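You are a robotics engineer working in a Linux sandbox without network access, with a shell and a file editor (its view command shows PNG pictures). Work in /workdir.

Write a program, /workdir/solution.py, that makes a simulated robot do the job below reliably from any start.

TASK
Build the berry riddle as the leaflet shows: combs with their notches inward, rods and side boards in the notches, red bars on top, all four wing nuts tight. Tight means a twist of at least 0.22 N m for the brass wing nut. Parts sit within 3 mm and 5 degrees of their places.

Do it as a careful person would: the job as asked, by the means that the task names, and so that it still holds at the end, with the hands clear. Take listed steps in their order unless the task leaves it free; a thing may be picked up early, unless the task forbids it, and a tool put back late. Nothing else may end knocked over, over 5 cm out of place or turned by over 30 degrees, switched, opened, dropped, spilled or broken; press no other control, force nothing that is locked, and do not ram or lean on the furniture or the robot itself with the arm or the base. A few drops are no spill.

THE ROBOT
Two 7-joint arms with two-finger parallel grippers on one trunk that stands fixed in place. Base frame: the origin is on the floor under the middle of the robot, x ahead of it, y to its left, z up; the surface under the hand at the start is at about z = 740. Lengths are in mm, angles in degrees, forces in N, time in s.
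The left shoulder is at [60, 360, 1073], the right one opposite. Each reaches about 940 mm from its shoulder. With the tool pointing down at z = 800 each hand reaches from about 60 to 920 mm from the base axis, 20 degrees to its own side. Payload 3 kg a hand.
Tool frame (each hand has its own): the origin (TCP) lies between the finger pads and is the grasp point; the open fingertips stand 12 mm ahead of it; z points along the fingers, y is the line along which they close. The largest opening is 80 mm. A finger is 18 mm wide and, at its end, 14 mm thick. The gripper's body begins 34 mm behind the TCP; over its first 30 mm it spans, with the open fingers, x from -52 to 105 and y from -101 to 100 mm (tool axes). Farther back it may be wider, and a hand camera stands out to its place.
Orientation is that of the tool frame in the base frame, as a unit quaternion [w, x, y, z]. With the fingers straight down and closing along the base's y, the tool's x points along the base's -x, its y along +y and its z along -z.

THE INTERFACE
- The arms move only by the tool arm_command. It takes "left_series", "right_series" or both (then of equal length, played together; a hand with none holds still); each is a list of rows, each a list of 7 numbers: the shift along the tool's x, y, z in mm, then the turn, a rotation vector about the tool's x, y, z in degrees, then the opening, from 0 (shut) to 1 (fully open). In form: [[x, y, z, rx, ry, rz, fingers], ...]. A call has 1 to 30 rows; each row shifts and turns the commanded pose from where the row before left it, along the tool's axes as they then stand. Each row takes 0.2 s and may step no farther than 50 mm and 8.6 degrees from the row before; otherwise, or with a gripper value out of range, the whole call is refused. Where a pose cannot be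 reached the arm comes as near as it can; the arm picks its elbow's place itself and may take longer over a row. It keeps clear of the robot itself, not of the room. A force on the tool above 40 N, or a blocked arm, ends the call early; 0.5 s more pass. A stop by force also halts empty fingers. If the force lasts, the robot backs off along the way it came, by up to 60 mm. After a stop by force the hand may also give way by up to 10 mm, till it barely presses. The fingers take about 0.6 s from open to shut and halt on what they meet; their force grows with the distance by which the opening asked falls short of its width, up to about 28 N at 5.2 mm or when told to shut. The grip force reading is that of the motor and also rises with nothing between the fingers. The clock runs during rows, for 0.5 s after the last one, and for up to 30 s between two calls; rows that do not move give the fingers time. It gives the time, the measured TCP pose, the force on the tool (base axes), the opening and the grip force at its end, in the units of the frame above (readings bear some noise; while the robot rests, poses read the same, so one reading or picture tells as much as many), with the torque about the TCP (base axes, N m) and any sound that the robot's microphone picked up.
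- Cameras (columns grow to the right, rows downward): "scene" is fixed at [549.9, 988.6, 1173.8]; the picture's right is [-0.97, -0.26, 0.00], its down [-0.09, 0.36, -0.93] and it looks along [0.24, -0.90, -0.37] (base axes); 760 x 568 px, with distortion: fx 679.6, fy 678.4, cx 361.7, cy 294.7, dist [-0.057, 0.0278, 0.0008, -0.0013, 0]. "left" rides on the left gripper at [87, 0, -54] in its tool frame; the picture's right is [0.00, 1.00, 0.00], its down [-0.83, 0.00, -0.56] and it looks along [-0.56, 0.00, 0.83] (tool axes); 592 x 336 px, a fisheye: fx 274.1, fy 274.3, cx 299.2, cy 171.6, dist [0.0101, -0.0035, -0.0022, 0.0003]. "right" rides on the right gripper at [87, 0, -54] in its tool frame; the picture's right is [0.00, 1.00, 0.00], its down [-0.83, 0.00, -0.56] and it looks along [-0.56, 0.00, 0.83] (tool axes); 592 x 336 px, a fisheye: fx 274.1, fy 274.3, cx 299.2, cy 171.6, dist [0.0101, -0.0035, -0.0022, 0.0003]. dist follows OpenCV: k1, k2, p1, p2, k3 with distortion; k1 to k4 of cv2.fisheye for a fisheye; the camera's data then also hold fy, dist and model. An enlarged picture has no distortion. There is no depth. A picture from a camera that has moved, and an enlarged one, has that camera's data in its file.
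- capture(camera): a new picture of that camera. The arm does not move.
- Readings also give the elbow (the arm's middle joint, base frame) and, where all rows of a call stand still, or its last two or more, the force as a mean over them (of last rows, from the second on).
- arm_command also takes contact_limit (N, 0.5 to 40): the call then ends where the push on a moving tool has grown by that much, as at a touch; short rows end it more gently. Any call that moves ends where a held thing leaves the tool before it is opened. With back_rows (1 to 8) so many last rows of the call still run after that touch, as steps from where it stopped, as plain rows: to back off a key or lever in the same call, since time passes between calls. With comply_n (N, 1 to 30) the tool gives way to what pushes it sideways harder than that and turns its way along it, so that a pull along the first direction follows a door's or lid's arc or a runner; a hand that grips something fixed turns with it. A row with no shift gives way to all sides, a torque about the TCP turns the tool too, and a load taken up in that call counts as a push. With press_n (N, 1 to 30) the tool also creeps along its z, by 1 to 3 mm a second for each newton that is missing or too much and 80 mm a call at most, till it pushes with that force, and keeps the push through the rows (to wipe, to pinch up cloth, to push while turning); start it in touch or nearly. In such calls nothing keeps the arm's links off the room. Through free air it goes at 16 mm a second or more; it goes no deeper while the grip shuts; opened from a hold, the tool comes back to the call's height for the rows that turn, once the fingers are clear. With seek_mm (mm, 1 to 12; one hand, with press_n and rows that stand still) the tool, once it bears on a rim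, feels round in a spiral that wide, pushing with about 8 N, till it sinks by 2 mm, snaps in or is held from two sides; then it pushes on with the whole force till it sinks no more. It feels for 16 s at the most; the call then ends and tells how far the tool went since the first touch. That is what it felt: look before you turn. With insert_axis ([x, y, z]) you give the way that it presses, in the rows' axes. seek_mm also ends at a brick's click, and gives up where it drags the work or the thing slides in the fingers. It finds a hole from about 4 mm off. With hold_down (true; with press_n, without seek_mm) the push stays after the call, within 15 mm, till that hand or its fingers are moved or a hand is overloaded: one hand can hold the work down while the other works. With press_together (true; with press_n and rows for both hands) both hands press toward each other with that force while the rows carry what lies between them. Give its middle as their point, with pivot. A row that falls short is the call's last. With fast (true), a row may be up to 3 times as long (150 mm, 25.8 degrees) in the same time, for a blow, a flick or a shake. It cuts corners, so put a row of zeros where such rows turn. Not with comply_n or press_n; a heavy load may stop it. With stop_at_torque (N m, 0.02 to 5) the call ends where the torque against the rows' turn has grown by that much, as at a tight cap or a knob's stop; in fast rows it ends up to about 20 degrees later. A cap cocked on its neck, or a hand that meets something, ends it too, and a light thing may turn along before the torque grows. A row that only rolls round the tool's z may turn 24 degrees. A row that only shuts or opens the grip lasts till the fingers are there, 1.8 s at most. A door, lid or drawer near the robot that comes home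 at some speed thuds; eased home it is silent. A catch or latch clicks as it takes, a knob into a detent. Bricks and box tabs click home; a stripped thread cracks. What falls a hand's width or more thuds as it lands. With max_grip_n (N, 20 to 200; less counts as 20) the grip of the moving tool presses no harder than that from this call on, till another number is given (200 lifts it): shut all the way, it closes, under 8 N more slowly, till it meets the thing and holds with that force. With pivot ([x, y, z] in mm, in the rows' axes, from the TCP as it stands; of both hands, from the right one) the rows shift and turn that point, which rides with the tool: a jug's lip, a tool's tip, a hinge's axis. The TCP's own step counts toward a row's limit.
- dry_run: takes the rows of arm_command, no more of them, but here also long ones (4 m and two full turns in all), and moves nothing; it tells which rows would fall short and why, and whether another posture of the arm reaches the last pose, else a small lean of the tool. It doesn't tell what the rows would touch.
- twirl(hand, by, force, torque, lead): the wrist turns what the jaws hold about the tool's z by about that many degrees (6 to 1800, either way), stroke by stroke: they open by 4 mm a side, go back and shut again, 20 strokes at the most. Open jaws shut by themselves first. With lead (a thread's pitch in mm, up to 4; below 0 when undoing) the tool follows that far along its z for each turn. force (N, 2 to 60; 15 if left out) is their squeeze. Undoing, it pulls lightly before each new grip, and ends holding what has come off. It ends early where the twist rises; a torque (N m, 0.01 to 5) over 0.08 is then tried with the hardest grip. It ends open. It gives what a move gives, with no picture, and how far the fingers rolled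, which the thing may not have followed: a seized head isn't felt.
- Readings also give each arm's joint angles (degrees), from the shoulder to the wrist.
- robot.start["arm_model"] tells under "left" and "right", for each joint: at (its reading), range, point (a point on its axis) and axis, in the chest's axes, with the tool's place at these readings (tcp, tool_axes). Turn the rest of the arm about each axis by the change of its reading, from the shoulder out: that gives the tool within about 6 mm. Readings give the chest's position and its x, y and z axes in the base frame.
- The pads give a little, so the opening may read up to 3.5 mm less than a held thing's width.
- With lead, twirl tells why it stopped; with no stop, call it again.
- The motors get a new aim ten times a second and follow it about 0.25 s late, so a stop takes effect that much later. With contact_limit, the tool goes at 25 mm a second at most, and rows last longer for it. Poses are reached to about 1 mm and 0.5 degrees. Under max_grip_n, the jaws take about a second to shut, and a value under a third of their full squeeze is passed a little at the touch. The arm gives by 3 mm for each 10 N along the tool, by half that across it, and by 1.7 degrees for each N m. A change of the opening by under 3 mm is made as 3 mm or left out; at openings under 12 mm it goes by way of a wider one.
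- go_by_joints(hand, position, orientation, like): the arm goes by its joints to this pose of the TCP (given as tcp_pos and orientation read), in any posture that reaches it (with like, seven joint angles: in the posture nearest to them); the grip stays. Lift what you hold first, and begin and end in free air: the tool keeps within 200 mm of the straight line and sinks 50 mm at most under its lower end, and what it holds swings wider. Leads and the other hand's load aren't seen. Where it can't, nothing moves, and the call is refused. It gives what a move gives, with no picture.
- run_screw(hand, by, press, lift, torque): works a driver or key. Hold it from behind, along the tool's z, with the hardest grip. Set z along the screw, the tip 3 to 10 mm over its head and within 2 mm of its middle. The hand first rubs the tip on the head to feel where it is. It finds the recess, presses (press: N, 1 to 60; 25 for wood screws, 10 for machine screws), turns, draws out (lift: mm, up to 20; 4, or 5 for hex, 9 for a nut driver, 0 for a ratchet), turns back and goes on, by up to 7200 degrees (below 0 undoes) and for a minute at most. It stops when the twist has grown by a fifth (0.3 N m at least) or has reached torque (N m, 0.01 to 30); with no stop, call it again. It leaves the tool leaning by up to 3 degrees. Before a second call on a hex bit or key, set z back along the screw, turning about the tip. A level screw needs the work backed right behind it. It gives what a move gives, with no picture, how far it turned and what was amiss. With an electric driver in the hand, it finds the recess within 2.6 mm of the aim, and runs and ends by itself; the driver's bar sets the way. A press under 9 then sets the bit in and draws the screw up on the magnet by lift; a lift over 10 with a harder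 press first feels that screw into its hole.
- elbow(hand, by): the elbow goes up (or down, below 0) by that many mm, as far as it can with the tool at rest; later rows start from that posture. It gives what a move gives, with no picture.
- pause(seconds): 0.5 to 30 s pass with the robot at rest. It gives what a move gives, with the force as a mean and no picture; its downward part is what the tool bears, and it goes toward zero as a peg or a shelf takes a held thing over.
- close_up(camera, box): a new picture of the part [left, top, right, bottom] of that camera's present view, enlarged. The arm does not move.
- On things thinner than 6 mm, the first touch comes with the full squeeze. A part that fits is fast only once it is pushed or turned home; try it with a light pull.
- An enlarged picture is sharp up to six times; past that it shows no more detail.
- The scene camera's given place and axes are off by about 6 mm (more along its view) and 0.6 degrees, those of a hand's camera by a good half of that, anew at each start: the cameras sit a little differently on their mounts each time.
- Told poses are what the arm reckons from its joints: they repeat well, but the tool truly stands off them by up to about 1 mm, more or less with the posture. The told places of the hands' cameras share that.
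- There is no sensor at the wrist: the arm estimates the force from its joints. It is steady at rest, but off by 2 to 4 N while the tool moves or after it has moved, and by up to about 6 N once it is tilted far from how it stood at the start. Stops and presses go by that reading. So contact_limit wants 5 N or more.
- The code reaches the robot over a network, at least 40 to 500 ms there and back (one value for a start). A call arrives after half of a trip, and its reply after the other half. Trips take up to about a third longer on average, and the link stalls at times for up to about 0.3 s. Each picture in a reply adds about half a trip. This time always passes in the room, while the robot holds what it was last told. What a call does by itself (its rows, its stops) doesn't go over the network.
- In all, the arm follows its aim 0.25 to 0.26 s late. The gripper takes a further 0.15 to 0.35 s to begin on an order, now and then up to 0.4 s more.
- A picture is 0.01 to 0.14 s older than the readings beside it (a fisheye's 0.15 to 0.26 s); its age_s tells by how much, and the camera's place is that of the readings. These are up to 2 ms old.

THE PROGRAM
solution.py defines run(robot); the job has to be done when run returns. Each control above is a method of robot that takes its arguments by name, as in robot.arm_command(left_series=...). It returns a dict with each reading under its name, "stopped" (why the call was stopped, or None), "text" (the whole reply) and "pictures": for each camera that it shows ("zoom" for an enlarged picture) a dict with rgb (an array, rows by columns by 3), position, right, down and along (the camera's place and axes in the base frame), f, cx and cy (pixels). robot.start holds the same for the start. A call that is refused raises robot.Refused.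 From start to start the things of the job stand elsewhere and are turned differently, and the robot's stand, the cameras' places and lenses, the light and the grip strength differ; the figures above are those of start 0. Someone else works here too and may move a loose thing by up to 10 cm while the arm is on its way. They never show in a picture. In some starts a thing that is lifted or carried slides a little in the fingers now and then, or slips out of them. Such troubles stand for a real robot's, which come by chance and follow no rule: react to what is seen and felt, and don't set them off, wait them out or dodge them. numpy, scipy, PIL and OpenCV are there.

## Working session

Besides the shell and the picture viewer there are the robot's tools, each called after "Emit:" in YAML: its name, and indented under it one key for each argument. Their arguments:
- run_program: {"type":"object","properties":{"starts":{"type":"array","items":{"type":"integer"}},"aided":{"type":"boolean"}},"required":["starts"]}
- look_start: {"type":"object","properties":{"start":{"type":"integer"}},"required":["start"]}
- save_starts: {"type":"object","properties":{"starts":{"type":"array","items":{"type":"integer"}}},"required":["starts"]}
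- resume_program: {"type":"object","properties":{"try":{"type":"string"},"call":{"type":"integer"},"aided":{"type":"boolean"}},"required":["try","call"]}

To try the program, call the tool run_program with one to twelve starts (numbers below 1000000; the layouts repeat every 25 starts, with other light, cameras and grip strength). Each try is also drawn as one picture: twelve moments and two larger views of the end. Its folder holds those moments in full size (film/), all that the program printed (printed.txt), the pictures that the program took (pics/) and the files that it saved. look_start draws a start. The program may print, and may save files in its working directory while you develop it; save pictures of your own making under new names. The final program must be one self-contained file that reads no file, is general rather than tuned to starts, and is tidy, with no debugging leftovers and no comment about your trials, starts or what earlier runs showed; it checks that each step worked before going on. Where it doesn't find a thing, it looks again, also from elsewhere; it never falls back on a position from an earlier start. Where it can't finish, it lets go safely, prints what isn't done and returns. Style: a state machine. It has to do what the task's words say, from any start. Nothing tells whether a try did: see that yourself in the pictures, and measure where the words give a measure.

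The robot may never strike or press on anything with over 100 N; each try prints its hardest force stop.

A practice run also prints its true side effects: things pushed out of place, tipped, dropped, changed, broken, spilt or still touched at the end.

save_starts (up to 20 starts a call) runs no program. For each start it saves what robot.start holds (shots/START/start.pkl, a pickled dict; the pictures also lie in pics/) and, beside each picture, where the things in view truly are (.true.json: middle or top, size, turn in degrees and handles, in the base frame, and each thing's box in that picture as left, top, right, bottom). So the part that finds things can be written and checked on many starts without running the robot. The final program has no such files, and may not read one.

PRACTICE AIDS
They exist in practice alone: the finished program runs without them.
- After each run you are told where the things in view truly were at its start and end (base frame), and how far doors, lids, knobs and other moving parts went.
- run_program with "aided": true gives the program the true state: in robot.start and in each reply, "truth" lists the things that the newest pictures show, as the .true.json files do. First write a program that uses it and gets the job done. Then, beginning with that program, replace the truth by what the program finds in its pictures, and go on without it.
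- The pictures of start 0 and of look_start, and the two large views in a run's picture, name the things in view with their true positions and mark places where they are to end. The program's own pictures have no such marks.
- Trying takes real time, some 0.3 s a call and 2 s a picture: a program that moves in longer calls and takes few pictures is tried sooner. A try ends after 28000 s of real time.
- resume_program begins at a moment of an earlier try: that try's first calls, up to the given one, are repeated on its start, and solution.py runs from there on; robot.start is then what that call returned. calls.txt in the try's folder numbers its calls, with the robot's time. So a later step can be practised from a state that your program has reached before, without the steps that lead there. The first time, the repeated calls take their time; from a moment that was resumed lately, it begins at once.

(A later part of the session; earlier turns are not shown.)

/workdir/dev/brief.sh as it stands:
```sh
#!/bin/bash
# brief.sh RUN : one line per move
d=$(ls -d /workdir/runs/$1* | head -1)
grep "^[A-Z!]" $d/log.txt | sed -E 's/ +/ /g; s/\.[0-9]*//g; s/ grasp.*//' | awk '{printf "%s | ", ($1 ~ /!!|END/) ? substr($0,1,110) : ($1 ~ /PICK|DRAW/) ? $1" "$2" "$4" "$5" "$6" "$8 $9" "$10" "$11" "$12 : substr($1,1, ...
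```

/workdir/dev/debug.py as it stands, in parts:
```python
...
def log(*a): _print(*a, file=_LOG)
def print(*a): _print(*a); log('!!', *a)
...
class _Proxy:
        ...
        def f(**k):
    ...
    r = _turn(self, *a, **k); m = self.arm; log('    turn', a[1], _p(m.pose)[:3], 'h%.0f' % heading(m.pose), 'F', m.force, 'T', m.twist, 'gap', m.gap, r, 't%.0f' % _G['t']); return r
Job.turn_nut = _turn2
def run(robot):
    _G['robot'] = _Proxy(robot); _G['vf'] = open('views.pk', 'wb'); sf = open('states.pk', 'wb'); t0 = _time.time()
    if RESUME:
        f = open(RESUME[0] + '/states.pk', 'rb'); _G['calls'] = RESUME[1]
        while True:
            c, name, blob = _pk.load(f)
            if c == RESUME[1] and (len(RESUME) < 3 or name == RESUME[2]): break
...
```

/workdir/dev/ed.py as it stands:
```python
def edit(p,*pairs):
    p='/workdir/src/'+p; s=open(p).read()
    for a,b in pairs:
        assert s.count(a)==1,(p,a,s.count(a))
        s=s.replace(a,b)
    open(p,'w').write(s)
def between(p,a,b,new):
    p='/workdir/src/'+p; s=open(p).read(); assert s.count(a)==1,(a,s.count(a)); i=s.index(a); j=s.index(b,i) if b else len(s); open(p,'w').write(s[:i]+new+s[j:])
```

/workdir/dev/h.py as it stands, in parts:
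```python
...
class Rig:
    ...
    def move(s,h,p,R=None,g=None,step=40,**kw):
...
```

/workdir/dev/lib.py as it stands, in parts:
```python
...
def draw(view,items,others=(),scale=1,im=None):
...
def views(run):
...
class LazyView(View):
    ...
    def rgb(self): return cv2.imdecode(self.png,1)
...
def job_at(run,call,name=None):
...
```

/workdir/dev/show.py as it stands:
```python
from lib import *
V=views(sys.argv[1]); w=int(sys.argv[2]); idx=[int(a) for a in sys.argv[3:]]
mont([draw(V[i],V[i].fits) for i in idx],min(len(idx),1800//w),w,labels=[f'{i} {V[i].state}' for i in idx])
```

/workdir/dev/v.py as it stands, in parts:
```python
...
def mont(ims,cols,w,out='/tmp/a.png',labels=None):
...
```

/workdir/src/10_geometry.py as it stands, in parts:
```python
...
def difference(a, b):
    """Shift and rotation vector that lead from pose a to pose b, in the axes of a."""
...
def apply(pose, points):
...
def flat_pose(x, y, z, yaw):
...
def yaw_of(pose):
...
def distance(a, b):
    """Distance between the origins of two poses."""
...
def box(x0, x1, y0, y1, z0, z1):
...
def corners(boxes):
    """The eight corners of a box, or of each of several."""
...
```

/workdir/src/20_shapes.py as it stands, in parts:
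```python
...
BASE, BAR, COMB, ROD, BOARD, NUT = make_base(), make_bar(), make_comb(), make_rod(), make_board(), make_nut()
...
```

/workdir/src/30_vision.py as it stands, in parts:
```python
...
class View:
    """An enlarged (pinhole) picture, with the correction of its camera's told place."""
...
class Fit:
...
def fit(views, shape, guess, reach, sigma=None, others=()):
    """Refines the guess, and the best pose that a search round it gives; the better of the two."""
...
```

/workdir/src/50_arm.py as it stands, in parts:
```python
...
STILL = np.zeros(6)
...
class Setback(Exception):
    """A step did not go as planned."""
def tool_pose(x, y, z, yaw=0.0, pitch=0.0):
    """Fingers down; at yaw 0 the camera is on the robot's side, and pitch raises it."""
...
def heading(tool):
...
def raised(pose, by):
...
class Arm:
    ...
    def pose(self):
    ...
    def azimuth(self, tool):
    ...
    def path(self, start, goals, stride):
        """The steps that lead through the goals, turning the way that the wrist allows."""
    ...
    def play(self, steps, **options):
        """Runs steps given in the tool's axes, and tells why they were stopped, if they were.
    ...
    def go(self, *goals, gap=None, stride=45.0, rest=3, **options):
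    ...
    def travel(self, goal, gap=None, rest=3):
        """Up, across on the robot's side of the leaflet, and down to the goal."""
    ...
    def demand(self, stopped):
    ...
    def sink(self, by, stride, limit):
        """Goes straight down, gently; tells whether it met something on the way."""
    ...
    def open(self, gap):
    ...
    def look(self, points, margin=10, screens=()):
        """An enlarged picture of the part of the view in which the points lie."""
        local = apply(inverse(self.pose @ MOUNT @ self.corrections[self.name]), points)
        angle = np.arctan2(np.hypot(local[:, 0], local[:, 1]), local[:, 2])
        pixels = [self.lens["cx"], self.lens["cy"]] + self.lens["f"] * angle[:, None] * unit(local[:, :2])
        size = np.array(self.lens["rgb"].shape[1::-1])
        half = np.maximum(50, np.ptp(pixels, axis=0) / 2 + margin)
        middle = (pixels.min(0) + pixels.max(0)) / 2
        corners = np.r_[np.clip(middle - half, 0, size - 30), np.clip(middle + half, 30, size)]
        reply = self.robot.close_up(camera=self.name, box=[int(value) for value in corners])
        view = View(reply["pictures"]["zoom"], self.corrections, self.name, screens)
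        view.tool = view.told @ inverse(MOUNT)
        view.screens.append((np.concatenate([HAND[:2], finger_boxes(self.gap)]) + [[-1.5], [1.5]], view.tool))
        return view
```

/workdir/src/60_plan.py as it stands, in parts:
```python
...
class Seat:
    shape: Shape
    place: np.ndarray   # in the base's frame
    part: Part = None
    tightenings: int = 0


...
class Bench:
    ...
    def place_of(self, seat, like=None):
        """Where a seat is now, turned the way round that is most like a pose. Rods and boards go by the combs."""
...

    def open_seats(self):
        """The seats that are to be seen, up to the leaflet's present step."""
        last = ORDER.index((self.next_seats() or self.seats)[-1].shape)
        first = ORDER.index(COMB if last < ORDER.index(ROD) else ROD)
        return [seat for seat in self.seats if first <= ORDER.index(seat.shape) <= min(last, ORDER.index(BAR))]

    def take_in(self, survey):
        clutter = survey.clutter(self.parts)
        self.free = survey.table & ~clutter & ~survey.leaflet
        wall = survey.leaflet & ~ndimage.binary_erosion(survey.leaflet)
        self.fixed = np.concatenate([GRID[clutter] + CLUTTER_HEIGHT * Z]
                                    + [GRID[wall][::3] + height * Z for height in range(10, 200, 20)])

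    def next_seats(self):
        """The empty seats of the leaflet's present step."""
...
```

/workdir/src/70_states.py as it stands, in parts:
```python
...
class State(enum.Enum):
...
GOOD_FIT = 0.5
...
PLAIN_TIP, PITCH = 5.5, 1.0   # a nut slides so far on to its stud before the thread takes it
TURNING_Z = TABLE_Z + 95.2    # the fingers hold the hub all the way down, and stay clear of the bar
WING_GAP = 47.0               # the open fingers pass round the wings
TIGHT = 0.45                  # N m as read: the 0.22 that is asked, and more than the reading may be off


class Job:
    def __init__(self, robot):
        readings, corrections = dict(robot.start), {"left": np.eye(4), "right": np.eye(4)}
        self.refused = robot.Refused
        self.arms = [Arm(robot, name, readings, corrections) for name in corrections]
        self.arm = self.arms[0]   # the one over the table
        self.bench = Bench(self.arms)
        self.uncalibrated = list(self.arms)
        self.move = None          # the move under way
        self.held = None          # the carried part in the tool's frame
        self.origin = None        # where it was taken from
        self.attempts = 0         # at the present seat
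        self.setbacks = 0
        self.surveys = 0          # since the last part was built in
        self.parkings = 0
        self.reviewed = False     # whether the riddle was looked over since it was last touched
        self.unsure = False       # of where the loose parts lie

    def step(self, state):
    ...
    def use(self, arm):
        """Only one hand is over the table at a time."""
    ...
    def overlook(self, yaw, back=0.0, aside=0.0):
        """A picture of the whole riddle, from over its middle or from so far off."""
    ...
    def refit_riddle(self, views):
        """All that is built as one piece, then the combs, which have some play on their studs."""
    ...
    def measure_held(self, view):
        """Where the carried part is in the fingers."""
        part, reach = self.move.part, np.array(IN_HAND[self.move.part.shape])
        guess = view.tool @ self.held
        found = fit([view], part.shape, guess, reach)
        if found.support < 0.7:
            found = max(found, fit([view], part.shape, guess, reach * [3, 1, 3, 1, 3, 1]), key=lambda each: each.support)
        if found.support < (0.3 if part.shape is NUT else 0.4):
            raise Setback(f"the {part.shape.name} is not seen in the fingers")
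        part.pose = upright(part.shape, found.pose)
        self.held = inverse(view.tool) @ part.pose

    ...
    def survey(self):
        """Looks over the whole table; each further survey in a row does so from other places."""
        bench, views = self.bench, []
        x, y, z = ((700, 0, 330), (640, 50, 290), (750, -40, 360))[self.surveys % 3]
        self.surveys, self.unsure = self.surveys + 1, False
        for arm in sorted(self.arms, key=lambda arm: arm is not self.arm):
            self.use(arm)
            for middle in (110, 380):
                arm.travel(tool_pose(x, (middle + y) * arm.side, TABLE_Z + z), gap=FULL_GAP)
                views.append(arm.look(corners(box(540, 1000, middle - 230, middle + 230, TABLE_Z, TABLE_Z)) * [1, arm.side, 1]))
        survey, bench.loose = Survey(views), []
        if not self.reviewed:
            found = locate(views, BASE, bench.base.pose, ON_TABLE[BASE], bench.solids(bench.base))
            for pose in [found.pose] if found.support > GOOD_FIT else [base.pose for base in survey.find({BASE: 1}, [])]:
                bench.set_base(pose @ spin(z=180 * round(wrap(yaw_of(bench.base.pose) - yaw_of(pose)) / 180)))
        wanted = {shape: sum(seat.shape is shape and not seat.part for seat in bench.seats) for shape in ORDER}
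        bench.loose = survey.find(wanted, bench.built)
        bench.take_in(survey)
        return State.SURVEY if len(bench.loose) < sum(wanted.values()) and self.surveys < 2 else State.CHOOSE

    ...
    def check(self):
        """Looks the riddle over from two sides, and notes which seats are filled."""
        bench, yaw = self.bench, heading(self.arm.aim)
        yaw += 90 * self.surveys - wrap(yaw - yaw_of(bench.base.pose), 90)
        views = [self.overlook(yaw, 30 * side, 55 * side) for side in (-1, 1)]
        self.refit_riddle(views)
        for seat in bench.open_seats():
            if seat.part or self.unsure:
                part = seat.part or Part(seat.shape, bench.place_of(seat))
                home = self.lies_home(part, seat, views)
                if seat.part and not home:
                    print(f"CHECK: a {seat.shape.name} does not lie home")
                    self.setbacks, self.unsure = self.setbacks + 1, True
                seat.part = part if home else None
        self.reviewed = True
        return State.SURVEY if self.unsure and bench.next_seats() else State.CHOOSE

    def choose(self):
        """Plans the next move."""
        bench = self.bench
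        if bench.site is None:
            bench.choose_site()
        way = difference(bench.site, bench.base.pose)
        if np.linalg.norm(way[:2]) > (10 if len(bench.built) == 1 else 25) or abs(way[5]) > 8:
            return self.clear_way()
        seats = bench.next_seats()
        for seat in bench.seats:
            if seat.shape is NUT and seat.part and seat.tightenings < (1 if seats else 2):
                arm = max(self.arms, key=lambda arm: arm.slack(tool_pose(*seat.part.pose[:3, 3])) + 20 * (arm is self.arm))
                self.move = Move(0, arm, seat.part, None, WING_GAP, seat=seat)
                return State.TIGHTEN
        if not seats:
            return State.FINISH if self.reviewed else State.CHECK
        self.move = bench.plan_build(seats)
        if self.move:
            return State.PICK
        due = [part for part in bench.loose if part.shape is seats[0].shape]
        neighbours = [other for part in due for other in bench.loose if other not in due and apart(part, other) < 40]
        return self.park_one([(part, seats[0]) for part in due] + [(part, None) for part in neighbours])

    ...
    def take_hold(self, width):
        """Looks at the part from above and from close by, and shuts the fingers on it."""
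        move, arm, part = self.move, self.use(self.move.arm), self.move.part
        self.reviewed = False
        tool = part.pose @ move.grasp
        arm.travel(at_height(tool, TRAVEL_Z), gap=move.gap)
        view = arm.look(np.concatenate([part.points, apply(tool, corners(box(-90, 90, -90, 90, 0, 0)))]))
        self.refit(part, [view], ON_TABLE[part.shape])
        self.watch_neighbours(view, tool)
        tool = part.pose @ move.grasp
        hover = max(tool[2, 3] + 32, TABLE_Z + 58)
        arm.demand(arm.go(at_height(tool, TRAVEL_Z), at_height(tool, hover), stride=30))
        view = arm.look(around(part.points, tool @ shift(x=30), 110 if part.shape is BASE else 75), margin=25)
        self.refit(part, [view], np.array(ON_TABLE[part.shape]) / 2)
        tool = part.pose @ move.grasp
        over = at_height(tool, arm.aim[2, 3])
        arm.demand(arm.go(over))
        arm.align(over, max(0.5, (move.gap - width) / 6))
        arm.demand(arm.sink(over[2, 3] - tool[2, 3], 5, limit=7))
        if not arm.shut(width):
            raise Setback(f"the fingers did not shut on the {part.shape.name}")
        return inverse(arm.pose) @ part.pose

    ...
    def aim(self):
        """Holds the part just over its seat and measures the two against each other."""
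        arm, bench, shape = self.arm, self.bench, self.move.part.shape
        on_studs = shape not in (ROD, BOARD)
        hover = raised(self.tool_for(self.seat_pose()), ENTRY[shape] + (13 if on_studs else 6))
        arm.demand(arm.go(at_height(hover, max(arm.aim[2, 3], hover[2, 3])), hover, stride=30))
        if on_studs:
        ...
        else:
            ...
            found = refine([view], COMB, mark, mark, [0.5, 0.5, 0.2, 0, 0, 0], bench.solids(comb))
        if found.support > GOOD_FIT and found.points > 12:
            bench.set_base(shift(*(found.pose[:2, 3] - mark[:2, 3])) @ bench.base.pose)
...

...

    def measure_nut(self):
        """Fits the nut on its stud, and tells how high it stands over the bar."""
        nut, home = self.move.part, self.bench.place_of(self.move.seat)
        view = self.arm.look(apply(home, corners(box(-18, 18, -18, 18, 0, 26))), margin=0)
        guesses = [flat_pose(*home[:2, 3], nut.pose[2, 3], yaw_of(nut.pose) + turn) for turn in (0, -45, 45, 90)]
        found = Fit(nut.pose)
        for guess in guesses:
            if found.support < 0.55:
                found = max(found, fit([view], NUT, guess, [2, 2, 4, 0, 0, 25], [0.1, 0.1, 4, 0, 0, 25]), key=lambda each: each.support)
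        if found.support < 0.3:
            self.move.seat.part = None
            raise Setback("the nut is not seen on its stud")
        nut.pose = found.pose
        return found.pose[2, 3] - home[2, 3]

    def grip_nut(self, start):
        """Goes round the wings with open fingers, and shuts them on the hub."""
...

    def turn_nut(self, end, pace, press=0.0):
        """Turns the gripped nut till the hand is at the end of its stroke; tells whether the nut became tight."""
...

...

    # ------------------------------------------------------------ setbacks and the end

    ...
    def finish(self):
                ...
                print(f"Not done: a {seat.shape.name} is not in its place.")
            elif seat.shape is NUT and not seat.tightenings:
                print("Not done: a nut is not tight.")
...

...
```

```bash
cd /workdir; dev/brief.sh 023; n=$(grep -n '^PICK.*nut' runs/023_start2/log.txt | head -1 | cut -d: -f1); sed -n "$n,$((n+48))p" runs/023_start2/log.txt | cut -c1-130;  grep -B22 -A3 'TIGHTEN: the' runs/023_start2/log.txt | cut -c1-130
```

```text
CHEc413 | CHOc417 | 
PICK c417 r6 right bar [855 -395 740 21 | APPc427 | AIMc429 | ENTc432 | SEAc437 | CHEc440 | CHOc444 | 
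PICK c444 r40 right nut [617 -349 740 12 | APPc454 | AIMc456 | ENTc459 | SEAc461 | TIGc462 | CHOc516 | 
PICK c516 r173 right nut [600 -219 740 120 | APPc527 | AIMc529 | ENTc532 | APPc535 | AIMc537 | ENTc540 | SEAc542 | TIGc543 | CHOc590 | 
PICK c590 r297 right nut [605 -273 740 -6 | APPc601 | AIMc603 | ENTc606 | APPc609 | AIMc611 | ENTc614 | SEAc616 | TIGc617 | CHOc668 | 
PICK c668 r445 right nut [658 -281 740 -5 | PARc679 | CHOc687 | 
PICK c687 r461 left nut [620 -194 740 61 | APPc698 | AIMc700 | ENTc704 | APPc707 | AIMc709 | ENTc712 | SEAc714 | TIGc715 | CHOc770 | 
TIGc770 | CHOc783 | 
TIGc783 | !! TIGHTEN: the nut is not seen on its stud | RECc796 | CHEc797 | SURc801 | SURc810 | CHOc819 | 
!! no way is found to fetch the next part | RECc819 | CHEc819 | !! CHECK: a rod does not lie home | SURc823 | CHOc832 | 
!! no way is found to fetch the next part | RECc832 | CHEc832 | SURc836 | CHOc845 | 
!! no way is found to fetch the next part | FINc845 | !! Not done: a nut is not in its place | END c846 t1656 r706 {'left': array([-1, -1, 3, 0, -0, -0]), 'right': array([ 2, 0, -3 , 0 , 0, 0])} | 
PICK c444 t799 r40 right nut at [ 617.57 -349.85  740.     12.3     0.  ] to [ 598.8  -118.92  818.04   30.32    0.  ] grasp [ 0. 
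    fit v12 nut s0.89 n92 [-0.47 -0.33 -0.41  0.5  -0.11 -0.11]
    refine v12 nut s0.89 n93 [-0.19 -0.14 -0.    0.   -0.    0.02]
    fit v13 nut s0.82 n117 [ 0.42 -0.19 -0.42  0.12 -0.05 -0.22]
    refine v13 nut s0.85 n121 [-0.34 -0.01 -0.    0.    0.    0.08]
    align [-0.16  0.51 -0.11 -0.14  0.22 -0.11] -> [-0.16  0.51 -0.11 -0.14  0.22 -0.11] 0
    sink 44.4 [-0.1  -0.57 -0.   -0.15  0.25 -0.14] F [0.1 2.7 1.1]
    shut 16.5 -> 15.6
    fit v14 nut s0.70 n82 [-0.2  -0.77  0.54 -0.09  0.41  0.22]
APPROACH c454 t817 r49
    fit v15 riddle s0.89 n751 [-0.24  0.42  0.48 -0.09  0.21 -0.08]
    refine v15 riddle s0.88 n748 [-0.04 -0.05  0.02 -0.    0.    0.01]
AIM c456 t820 r52
    fit v16 nut s0.69 n79 [ 0.04 -0.05 -0.03  0.06 -0.22 -0.46]
    fit v16 nut s0.69 n79 [ 0.05 -0.05 -0.04  0.06 -0.23 -0.46]
    fit v16 stud s0.73 n35 [ 0.38  0.54  0.   -0.    0.   -0.  ]
    align [-0.45 -0.16 -0.18 -0.03 -0.19  0.  ] -> [-0.45 -0.16 -0.18 -0.03 -0.19  0.  ] 0
ENTER c459 t826 r57
    sink 8.0 [-0.35  0.1  -0.36  0.   -0.21  0.03] F [-0.7  2.4  1.1]
    fit v17 nut s0.66 n78 [-0.34 -0.01  0.11 -0.03  0.4  -0.1 ]
    fit v17 nut s0.66 n79 [-0.35 -0.01  0.12 -0.01  0.41 -0.1 ]
SEAT c461 t828 r60
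TIGHTEN c462 t830 r61
    fit v18 nut s0.65 n99 [-0.01  0.04 -0.77 -0.    0.    0.04]
    turn 22.5 [ 598.1 -119.1  835.8] h-21 F [0.3 1.2 4.7] T 0.0 gap 15.6 False t835
    turn 22.5 [ 596.8 -118.7  834.9] h-21 F [-4.7  1.2  2. ] T -0.1 gap 15.6 False t842
    turn 22.5 [ 597.5 -118.8  835.5] h-21 F [-3.3  0.7  5.4] T -0.19 gap 15.6 False t849
    turn 22.5 [ 597.6 -118.7  834.9] h-21 F [-5.4 -1.   2.6] T -0.14 gap 15.6 False t857
    turn 22.5 [ 598.2 -118.9  834.6] h-21 F [-1.6  0.9  2.8] T -0.03 gap 15.6 False t864
    turn 22.5 [ 598.3 -119.4  834.9] h-21 F [-1.6  1.1  0.4] T -0.21 gap 15.6 False t872
    turn 22.5 [ 597.9 -119.   835. ] h-21 F [-2.6  0.9  0.7] T -0.11 gap 15.6 False t880
    turn 22.5 [ 598.4 -119.3  834.9] h-21 F [-0.1 -1.6  1.7] T -0.18 gap 15.6 False t887
    turn 22.5 [ 598.3 -119.2  834.7] h-21 F [0.  1.7 1.1] T -0.01 gap 15.6 False t894
    turn 6 [ 597.9 -119.1  834.8] h-21 F [ 0.2 -0.3  0.9] T -0.06 gap 15.6 False t906
    turn 6 [ 598.3 -119.1  834.9] h-21 F [-0.1 -1.3  0.4] T -0.06 gap 15.2 False t918
    turn 6 [ 597.7 -118.9  834.8] h-21 F [-0.6  1.2  1.6] T -0.19 gap 15.2 False t930
    turn 6 [ 598.1 -119.2  835.2] h-20 F [0.4 0.  1.3] T 0.01 gap 14.8 False t942
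    stop c505 stopped in row 3 (right hand): the torque grew by the amount asked; the commanded pose is now the measured one
    stop c512 stopped in row 3 (right hand): the torque grew by the amount asked; the commanded pose is now the measured one
    turn 6 [ 597.3 -118.6  835. ] h114 F [-2.3  0.9  1.5] T 0.56 gap 16.0 True t958
    fit v19 nut s0.43 n72 [ 0.03 -0.03  0.33 -0.    0.    6.83]
    fit v19 nut s0.22 n34 [ 0.02 -0.02  0.35 -0.   -0.   17.1 ]
    fit v19 nut s0.26 n45 [ -0.02  -0.02   0.34  -0.    -0.   -15.  ]
    fit v19 nut s0.23 n40 [-0.02  0.    0.33 -0.    0.    1.7 ]
CHOOSE c516 t962 r173
PICK c516 t962 r173 right nut at [ 600.02 -219.33  740.    120.75    0.  ] to [596.7  117.27 818.02 150.25   0.  ] grasp [ 0.   0.
    fit v20 nut s0.90 n88 [-0.21 -0.93  0.02 -0.63 -0.38 -0.41]
    refine v20 nut s0.91 n89 [-0.07  0.14  0.   -0.   -0.    0.01]
    fit v21 nut s0.77 n108 [ 0.48  0.26 -0.26 -0.32 -0.21 -0.06]
    fit v59 nut s0.05 n10 [ 0.    0.    0.25 -0.   -0.    1.96]
    stop c779 stopped in row 7 (right hand): the torque grew by the amount asked; the commanded pose is now the measured one
    turn 6 [ 763.7 -118.8  835.4] h93 F [-1.2 -0.8  1.4] T 0.56 gap 15.6 True t1527
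    fit v60 nut s0.40 n67 [ 0.03 -0.03 -0.47 -0.    0.    6.09]
    fit v60 nut s0.16 n29 [ 0.01 -0.05 -0.49  0.   -0.   -5.07]
    fit v60 nut s0.23 n40 [ -0.01  -0.01  -0.44  -0.    -0.   -23.51]
    fit v60 nut s0.17 n32 [ -0.03   0.01  -0.45  -0.    -0.   -22.59]
CHOOSE c783 t1530 r632
TIGHTEN c783 t1530 r632
    fit v61 riddle s0.77 n654 [ 0.48 -0.7   0.1   0.22 -0.17  0.12]
    refine v61 riddle s0.77 n644 [-0.07 -0.22  0.01  0.   -0.    0.05]
    sink 22.0 [-0.1   0.3  -0.29  0.1   0.23  0.27] F [-1.2  1.4  1.8]
    fit v62 nut s0.36 n54 [ 0.03 -0.    0.7  -0.    0.   -0.04]
    fit v62 nut s0.21 n38 [  0.01   0.03   0.93  -0.     0.   -23.03]
    fit v62 nut s0.19 n32 [-0.04 -0.09  0.79  0.    0.   -9.94]
    fit v62 nut s0.19 n36 [-0.02 -0.01  0.94  0.   -0.   -9.75]
    stop c791 stopped in row 6 (right hand): the torque grew by the amount asked; the commanded pose is now the measured one
    turn 6 [ 598.7 -117.4  835.5] h111 F [-2.   4.3  1.8] T 0.77 gap 16.8 True t1549
    fit v63 nut s0.22 n37 [ 0.34  0.58  0.54 -0.    0.    8.86]
    fit v63 nut s0.07 n13 [-0.02  0.07  0.1  -0.   -0.    0.33]
    fit v63 nut s0.10 n17 [ 0.04 -0.    0.12  0.    0.    1.1 ]
    fit v63 nut s0.09 n15 [ 0.34 -0.19  0.72  0.    0.    7.93]
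!! TIGHTEN: the nut is not seen on its stud
RECOVER c796 t1550 r648
CHECK c797 t1552 r649
    fit v64 riddle s0.81 n1360 [-0.13  0.26 -0.16 -0.35 -0.01  0.03]
```

View /workdir/runs/023_start2/film.png

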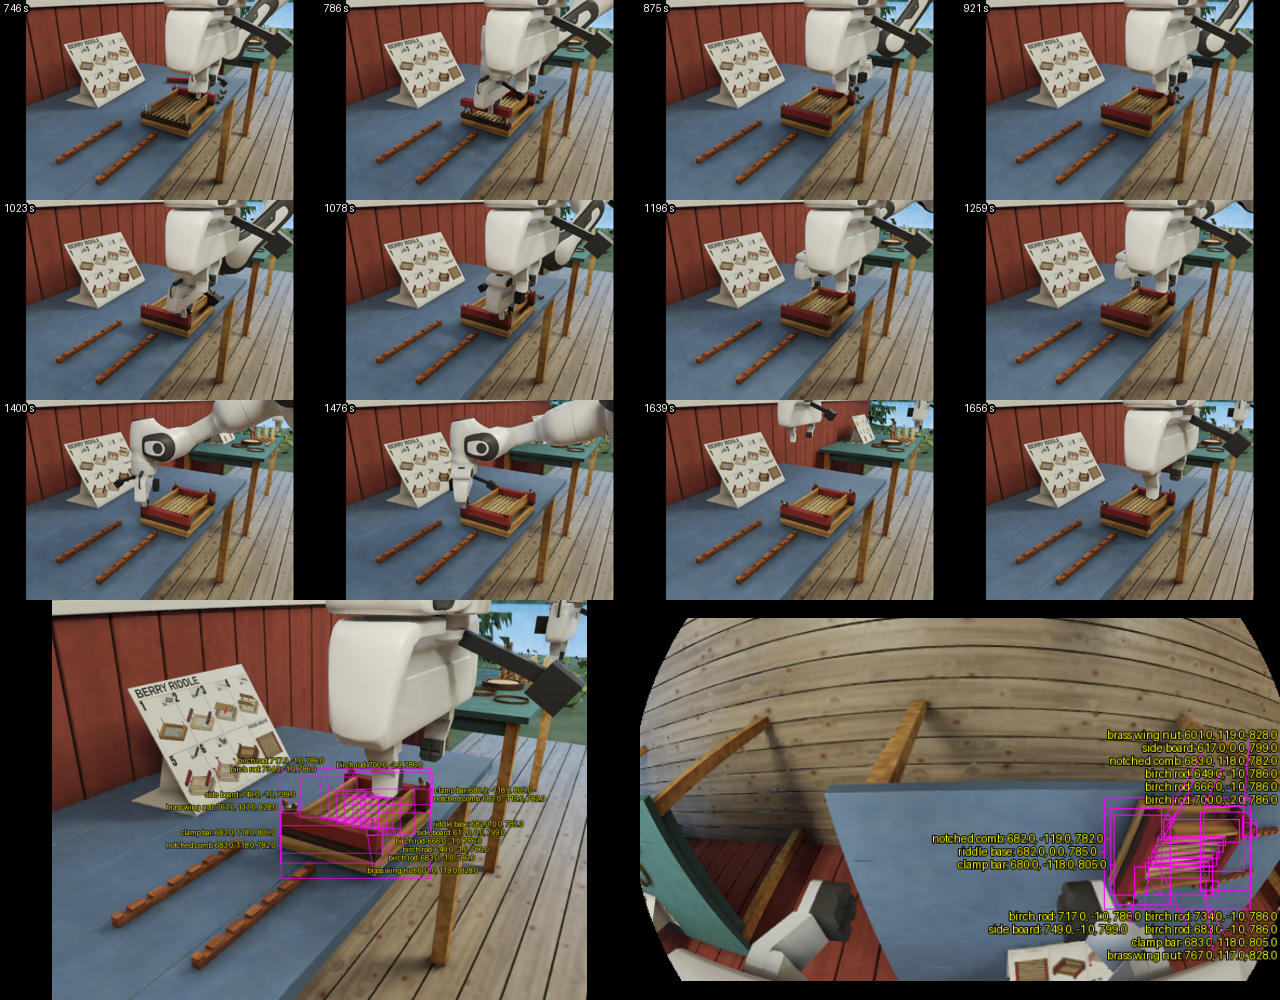

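```bash
cd /workdir; L=runs/023_start2/log.txt; for c in 529 603 700; do grep -A17 "^AIM c$c" $L | grep -v riddle | cut -c1-110; done; grep -E "True t|^TIG|stop c" $L | cut -c1-100;  ./py dev/show.py 023 360 16 17 18 19 24 25 59 60 62 63
```

```text
AIM c529 t981 r186
    fit v24 nut s0.60 n69 [ 0.22  0.   -0.19 -0.12  0.41 -0.12]
    fit v24 nut s0.61 n69 [ 0.22  0.   -0.2  -0.12  0.4  -0.12]
    fit v24 stud s0.87 n33 [ 1.27 -1.17 -0.    0.    0.    0.  ]
    align [-0.09 -0.4  -0.18  0.01 -0.28  0.32] -> [-0.09 -0.4  -0.18  0.01 -0.28  0.32] 0
ENTER c532 t987 r190
    stop c533 stopped in row 5 (right hand): the force on the tool changed by as much as was asked; the comman
    sink 8.0 [ 0.36 -0.91 -3.99  0.04 -0.25  0.32] F [-0.5  1.2 -0.4]
    fit v25 nut s0.61 n72 [-0.39 -0.09  0.26 -0.66  0.47 -0.29]
    fit v25 nut s0.54 n63 [-0.43 -0.02  0.3  -0.13  0.46  0.41]
APPROACH c535 t991 r194
AIM c537 t993 r196
    fit v27 nut s0.79 n88 [ 0.82 -0.07 -0.57 -0.48  0.13  0.36]
    fit v27 stud s0.91 n43 [ 1.19 -1.02 -0.    0.    0.   -0.  ]
    align [-0.35 -0.03  0.43  0.03  0.15  0.13] -> [-0.35 -0.03  0.43  0.03  0.15  0.13] 0
ENTER c540 t999 r200
AIM c603 t1135 r310
    fit v35 nut s0.64 n72 [ 0.18 -0.09 -0.11 -0.36 -0.18  0.05]
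    fit v35 nut s0.64 n71 [ 0.18 -0.09 -0.1  -0.36 -0.18  0.06]
    fit v35 stud s0.67 n35 [-0.69  3.54 -0.   -0.   -0.    0.  ]
    align [ 0.19 -0.19 -0.32  0.05  0.2  -0.06] -> [ 0.19 -0.19 -0.32  0.05  0.2  -0.06] 0
ENTER c606 t1141 r314
    stop c607 stopped in row 4 (right hand): the force on the tool changed by as much as was asked; the comman
    sink 8.0 [ 0.21 -0.15 -4.81  0.02  0.2  -0.09] F [-1.2  0.7  1.3]
    fit v36 nut s0.70 n81 [-0.69  0.02  0.47  0.02  0.33 -0.01]
APPROACH c609 t1145 r317
AIM c611 t1148 r321
    fit v38 nut s0.64 n72 [ 0.65 -0.01 -0.44 -0.05 -0.27  0.04]
    fit v38 nut s0.64 n72 [ 0.73 -0.   -0.51  0.02 -0.28 -0.01]
    fit v38 stud s0.98 n41 [-0.89  0.82 -0.   -0.   -0.   -0.  ]
    align [ 0.15 -0.11  0.21  0.25 -0.21  0.02] -> [ 0.15 -0.11  0.21  0.25 -0.21  0.02] 0
ENTER c614 t1154 r324
AIM c700 t1344 r473
    fit v51 nut s0.71 n80 [ 0.26  0.02 -0.17  0.1  -0.23 -0.17]
    fit v51 stud s1.00 n40 [-0.45 -1.51  0.    0.   -0.   -0.  ]
    align [ 0.9  -0.14 -0.76  0.23 -0.11  0.22] -> [ 0.6  -0.42  0.24  0.23 -0.11  0.22] 1
ENTER c704 t1352 r477
    stop c705 stopped in row 5 (left hand): the force on the tool changed by as much as was asked; the command
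    sink 8.0 [ 1.22 -0.48 -4.33  0.16  0.02  0.37] F [ 0.4  0.9 -1.4]
    fit v52 nut s0.73 n84 [-0.63 -0.13  0.35 -1.05  0.32  0.96]
APPROACH c707 t1356 r480
AIM c709 t1359 r483
    fit v54 nut s0.73 n83 [ 0.94  0.04 -0.65  0.5   0.1  -0.6 ]
    fit v54 stud s1.00 n52 [-0.29 -1.53  0.    0.   -0.   -0.  ]
    align [-0.38 -0.38 -0.76 -0.16 -0.18  0.26] -> [-0.38 -0.38 -0.76 -0.16 -0.18  0.26] 0
ENTER c712 t1365 r487
    sink 8.0 [-0.14 -0.04 -1.18 -0.11 -0.19  0.27] F [-0.7 -1.2 -0.8]
    fit v55 nut s0.68 n78 [-1.04 -0.09  0.61 -0.51  0.23  0.84]
TIGHTEN c462 t830 r61
    stop c505 stopped in row 3 (right hand): the torque grew by the amount asked; the commanded pose
    stop c512 stopped in row 3 (right hand): the torque grew by the amount asked; the commanded pose
    turn 6 [ 597.3 -118.6  835. ] h114 F [-2.3  0.9  1.5] T 0.56 gap 16.0 True t958
    stop c533 stopped in row 5 (right hand): the force on the tool changed by as much as was asked; 
TIGHTEN c543 t1003 r204
    stop c585 stopped in row 16 (right hand): the torque grew by the amount asked; the commanded pos
    turn 6 [599.3 118.4 834.4] h84 F [-1.2  1.9  1.9] T 0.47 gap 15.2 True t1112
    stop c607 stopped in row 4 (right hand): the force on the tool changed by as much as was asked; 
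TIGHTEN c617 t1158 r328
    stop c660 stopped in row 6 (right hand): the torque grew by the amount asked; the commanded pose
    stop c662 stopped in row 3 (right hand): the torque grew by the amount asked; the commanded pose
    turn 6 [ 762.6 -119.9  834.7] h96 F [-2.4  2.1  2. ] T 0.48 gap 15.6 True t1284
    stop c683 stopped in row 12 (right hand): the force on the tool changed by as much as was asked;
    stop c705 stopped in row 5 (left hand): the force on the tool changed by as much as was asked; t
TIGHTEN c715 t1369 r491
    stop c750 stopped in row 7 (left hand): the torque grew by the amount asked; the commanded pose 
    stop c752 stopped in row 18 (left hand): the torque grew by the amount asked; the commanded pose
    stop c757 stopped in row 30 (left hand): the torque grew by the amount asked; the commanded pose
    stop c762 stopped in row 9 (left hand): the torque grew by the amount asked; the commanded pose 
    stop c764 stopped in row 3 (left hand): the torque grew by the amount asked; the commanded pose 
    turn 6 [766.9 117.1 835.5] h-41 F [ 3.4  0.6 -0.7] T 0.49 gap 15.2 True t1505
TIGHTEN c770 t1508 r617
    stop c779 stopped in row 7 (right hand): the torque grew by the amount asked; the commanded pose
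    turn 6 [ 763.7 -118.8  835.4] h93 F [-1.2 -0.8  1.4] T 0.56 gap 15.6 True t1527
TIGHTEN c783 t1530 r632
    stop c791 stopped in row 6 (right hand): the torque grew by the amount asked; the commanded pose
    turn 6 [ 598.7 -117.4  835.5] h111 F [-2.   4.3  1.8] T 0.77 gap 16.8 True t1549
```

View /tmp/a.png

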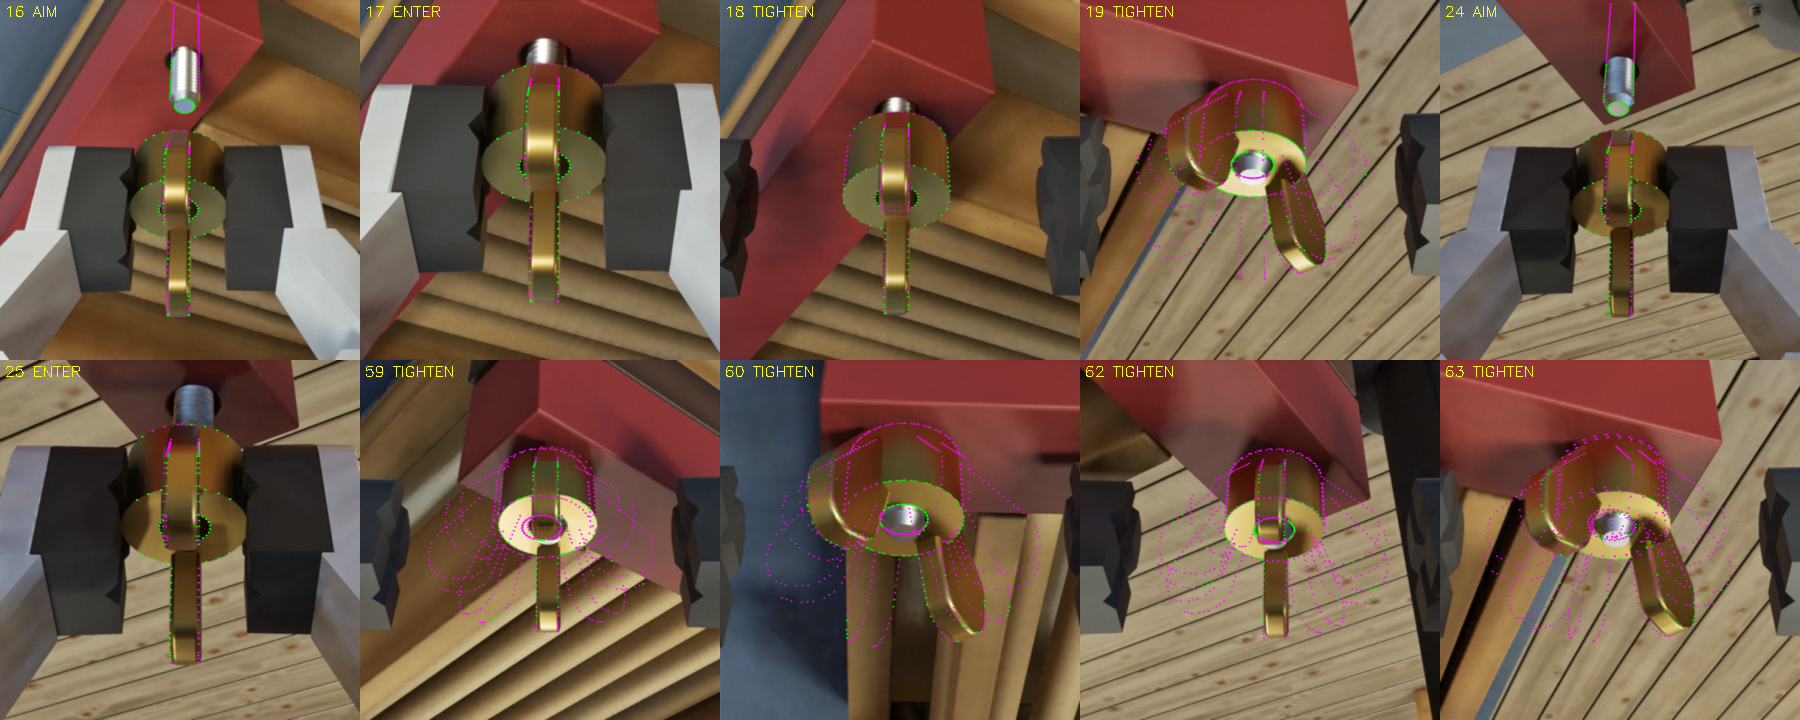

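```bash
cd /workdir
python3 - <<'EOF'
import sys; sys.path.insert(0,'dev')
from ed import *
edit('50_arm.py',("half = np.maximum(50, np.ptp","half = np.maximum(80, np.ptp"))
edit('60_plan.py',("    tightenings: int = 0\n","    tight: bool = False\n"))
between('60_plan.py','    def open_seats(self):','    def take_in','''    def open_seats(self):
        """The seats of the leaflet's steps so far, but for those that a later part covers."""
        filled = {seat.shape for seat in self.seats if seat.part}
        due = [seat.shape for seat in self.next_seats()]
        shapes = [shape for shape, cover in ((COMB, ROD), (ROD, BAR), (BOARD, BAR), (BAR, NUT)) if cover not in filled]
        return [seat for seat in self.seats if seat.shape in shapes and (seat.shape in filled or seat.shape in due)]

''')
edit('70_states.py',
("""TIGHT = 0.45                  # N m as read: the 0.22 that is asked, and more than the reading may be off
""","""TIGHT = 0.33                  # N m: the 0.22 that is asked, and half as much again
"""),
("        self.reviewed = False     # whether the riddle was looked over since it was last touched\n",""),
("        if not self.reviewed:\n","        if len(bench.built) == 1:\n"),
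("        self.reviewed = True\n",""),
("        self.reviewed = False\n        tool = part.pose @ move.grasp\n","        tool = part.pose @ move.grasp\n"),
("seat.shape is NUT and seat.part and seat.tightenings < (1 if seats else 2)","seat.shape is NUT and seat.part and not seat.tight"),
("return State.FINISH if self.reviewed else State.CHECK","return State.FINISH"),
("not seat.tightenings:","not seat.tight:"),
("        if found.support > GOOD_FIT and found.points > 12:","        if found.support > GOOD_FIT and found.points > 12 and distance(found.pose, mark) < 2.5:"),
("""        if found.support < 0.7:
            found = max(""","""        if found.support < 0.6:
            found = max("""),
)
between('70_states.py','    def measure_nut(self):','    def grip_nut','''    def measure_nut(self):
        """Fits the nut on its stud, and tells how high it stands over the bar."""
        nut, home = self.move.part, self.bench.place_of(self.move.seat)
        view = self.arm.look(apply(home, corners(box(-18, 18, -18, 18, 0, 26))))
        found = Fit(nut.pose)
        for turn in (0, -45, 45, 90):
            if found.support < GOOD_FIT:
                guess = flat_pose(*home[:2, 3], nut.pose[2, 3], yaw_of(nut.pose) + turn)
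                found = max(found, fit([view], NUT, guess, [2, 2, 3, 0, 0, 25], [0.5, 0.5, 3, 0, 0, 25]), key=lambda each: each.support)
        if found.support < 0.3:
            self.move.seat.part = None
            raise Setback("the nut is not seen on its stud")
        nut.pose = found.pose
        return found.pose[2, 3] - home[2, 3]

''')
between('70_states.py','    def turn_nut(self','    # ------------------------------------------------------------ setbacks','''    def turn_nut(self, end, pace, press, enough):
        """Turns the gripped nut till the hand is at the end of its stroke; tells whether the twist became enough."""
        arm = self.arm
        while (way := (heading(arm.aim) - heading(end) + 90) % 360 - 90) > 2:
            count = math.ceil(way / pace)
            stopped = arm.play([np.array([0, 0, way / 360 * PITCH + press, 0, 0, way]) / count] * count, stop_at_torque=0.35)
            press = 0.0
            if stopped or arm.twist > enough / 2:
                for _ in range(6):
                    arm.play([np.array([0, 0, 0, 0, 0, 4]), STILL, STILL])
                    if not enough / 4 < arm.twist < enough:
                        break
                if arm.twist >= enough:
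                    return True
        return False

    def tighten(self):
        """Runs the nut down in half turns, the last ones slowly.

        The twist that it bears is the reading with the fingers shut, less the reading when they have opened.
        """
        seat, nut, arm = self.move.seat, self.move.part, self.use(self.move.arm)
        last = arm.azimuth(nut.pose) + arm.side * np.mean(arm.roll_range) - 90

        def at(yaw):
            return tool_pose(*self.bench.place_of(seat)[:2, 3], TURNING_Z, yaw)

        def along_wings():
            return at(last + 15 + (yaw_of(nut.pose) - last - 15) % 180)

        if distance(arm.aim, at(0)) > 12:
            self.refit_riddle([self.overlook(heading(along_wings()))])
            arm.travel(raised(along_wings(), 22), gap=WING_GAP)
            arm.demand(arm.sink(22, 5, limit=7))
        height, start, idle = self.measure_nut(), along_wings(), 0.0
        for _ in range(30):
            self.grip_nut(start)
            if self.turn_nut(at(last), 22.5 if height > 1.6 else 6, 1.2 * (height > 5), idle + TIGHT + 0.12):
                loaded = arm.twist
                arm.open(WING_GAP)
                idle, nut.pose = arm.twist, flat_pose(*nut.pose[:2, 3], self.bench.place_of(seat)[2, 3], heading(arm.aim) + 32)
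                height, start = self.measure_nut(), along_wings()
                if loaded - idle >= TIGHT:
                    break
            else:
                start, height = at(last + 180), height - PITCH * ((heading(start) - last) % 360) / 360
        else:
            raise Setback("the nut does not become tight")
        arm.demand(arm.go(raised(arm.aim, 24), stride=12, rest=0))
        if height > 2.5:
            raise Setback("the nut binds before it is down")
        seat.tight = True
        return State.CHOOSE

''')
s=open('dev/debug.py').read()
s=s.replace("Job.turn_nut = _turn2\n","""Job.turn_nut = _turn2
_open = Arm.open
def _open2(self, g):
    t = self.twist; _open(self, g)
    if _G['state'] == 'TIGHTEN' and g: log('    opened: twist', t, '->', self.twist)
Arm.open = _open2
""")
open('dev/debug.py','w').write(s)
EOF
cat > /tmp/t.py <<'EOF'
from lib import *
V=views('023'); J=job_at('023',770,'TIGHTEN'); B=J.bench
for v in V.values(): v.corrections=J.arms[0].corrections
def shrink(v,k):
    w=View.__new__(View); w.__dict__.update({a:b for a,b in v.__dict__.items() if a not in('colours',)}); w.rgb=cv2.resize(v.rgb,None,fx=k,fy=k,interpolation=cv2.INTER_AREA); w.f=v.f*k; w.centre=(v.centre+.5)*k-.5; w.size=np.array(w.rgb.shape[1::-1])
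    w.lab=cv2.cvtColor(cv2.GaussianBlur(w.rgb.astype(np.float32)/255,(0,0),0.7),cv2.COLOR_RGB2Lab); return w
ims=[]
for i,v in V.items():
    if v.state!='TIGHTEN' or v.fits[0][0] is not NUT: continue
    g=v.fits[0][1]; out=[]
    for k in (1,1000/v.f,700/v.f):
        w=shrink(v,k); f=fit([w],NUT,g,[2,2,3,0,0,25],[.5,.5,3,0,0,25]); out.append('%.2f z%.1f'%(f.support,f.pose[2,3]))
    print(i,'f%.0f'%v.f,out,difference(g,f.pose))
    if i in (19,59,60,63): ims.append(draw(w,[(NUT,f.pose)],scale=2))
mont(ims,4,450)
EOF
./py /tmp/t.py
```

```text
18 f1067 ['0.64 z823.8', '0.67 z823.8', '0.83 z823.8'] [-0.06 -0.03  0.02  0.    0.    1.35]
19 f1083 ['0.45 z818.1', '0.45 z818.1', '0.53 z818.1'] [ 0.28 -0.19 -0.26 -0.    0.   -0.04]
29 f1066 ['0.67 z823.7', '0.69 z823.7', '0.72 z823.7'] [ 0.28 -0.   -0.2   0.    0.    0.1 ]
30 f1212 ['0.46 z817.5', '0.52 z817.5', '0.59 z817.5'] [ 0.25 -0.17 -0.22 -0.    0.    0.19]
40 f1300 ['0.70 z823.5', '0.79 z823.5', '0.86 z823.6'] [ 0.19 -0.05 -0.15 -0.    0.   -0.1 ]
41 f1234 ['0.41 z817.7', '0.46 z817.7', '0.56 z817.6'] [ 0.29 -0.18 -0.28 -0.    0.    0.15]
56 f1006 ['0.76 z823.8', '0.76 z823.8', '0.80 z823.8'] [-0.01  0.    0.01 -0.   -0.   -0.08]
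57 f925 ['0.51 z818.1', '0.49 z818.1', '0.55 z818.1'] [ 0.2  -0.1  -0.16 -0.    0.    0.22]
59 f1006 ['0.57 z817.9', '0.54 z817.9', '0.59 z817.7'] [ 0.07  0.09 -0.04  0.   -0.    0.16]
60 f1227 ['0.42 z817.4', '0.46 z817.4', '0.58 z817.4'] [ 0.2  -0.12 -0.2  -0.   -0.    0.07]
62 f1022 ['0.51 z818.4', '0.51 z818.4', '0.54 z818.7'] [ 0.67 -0.03 -0.34 -0.    0.    1.96]
63 f1127 ['0.44 z818.1', '0.46 z818.1', '0.54 z818.1'] [ 0.84 -0.26 -0.45 -0.    0.   -0.53]
```

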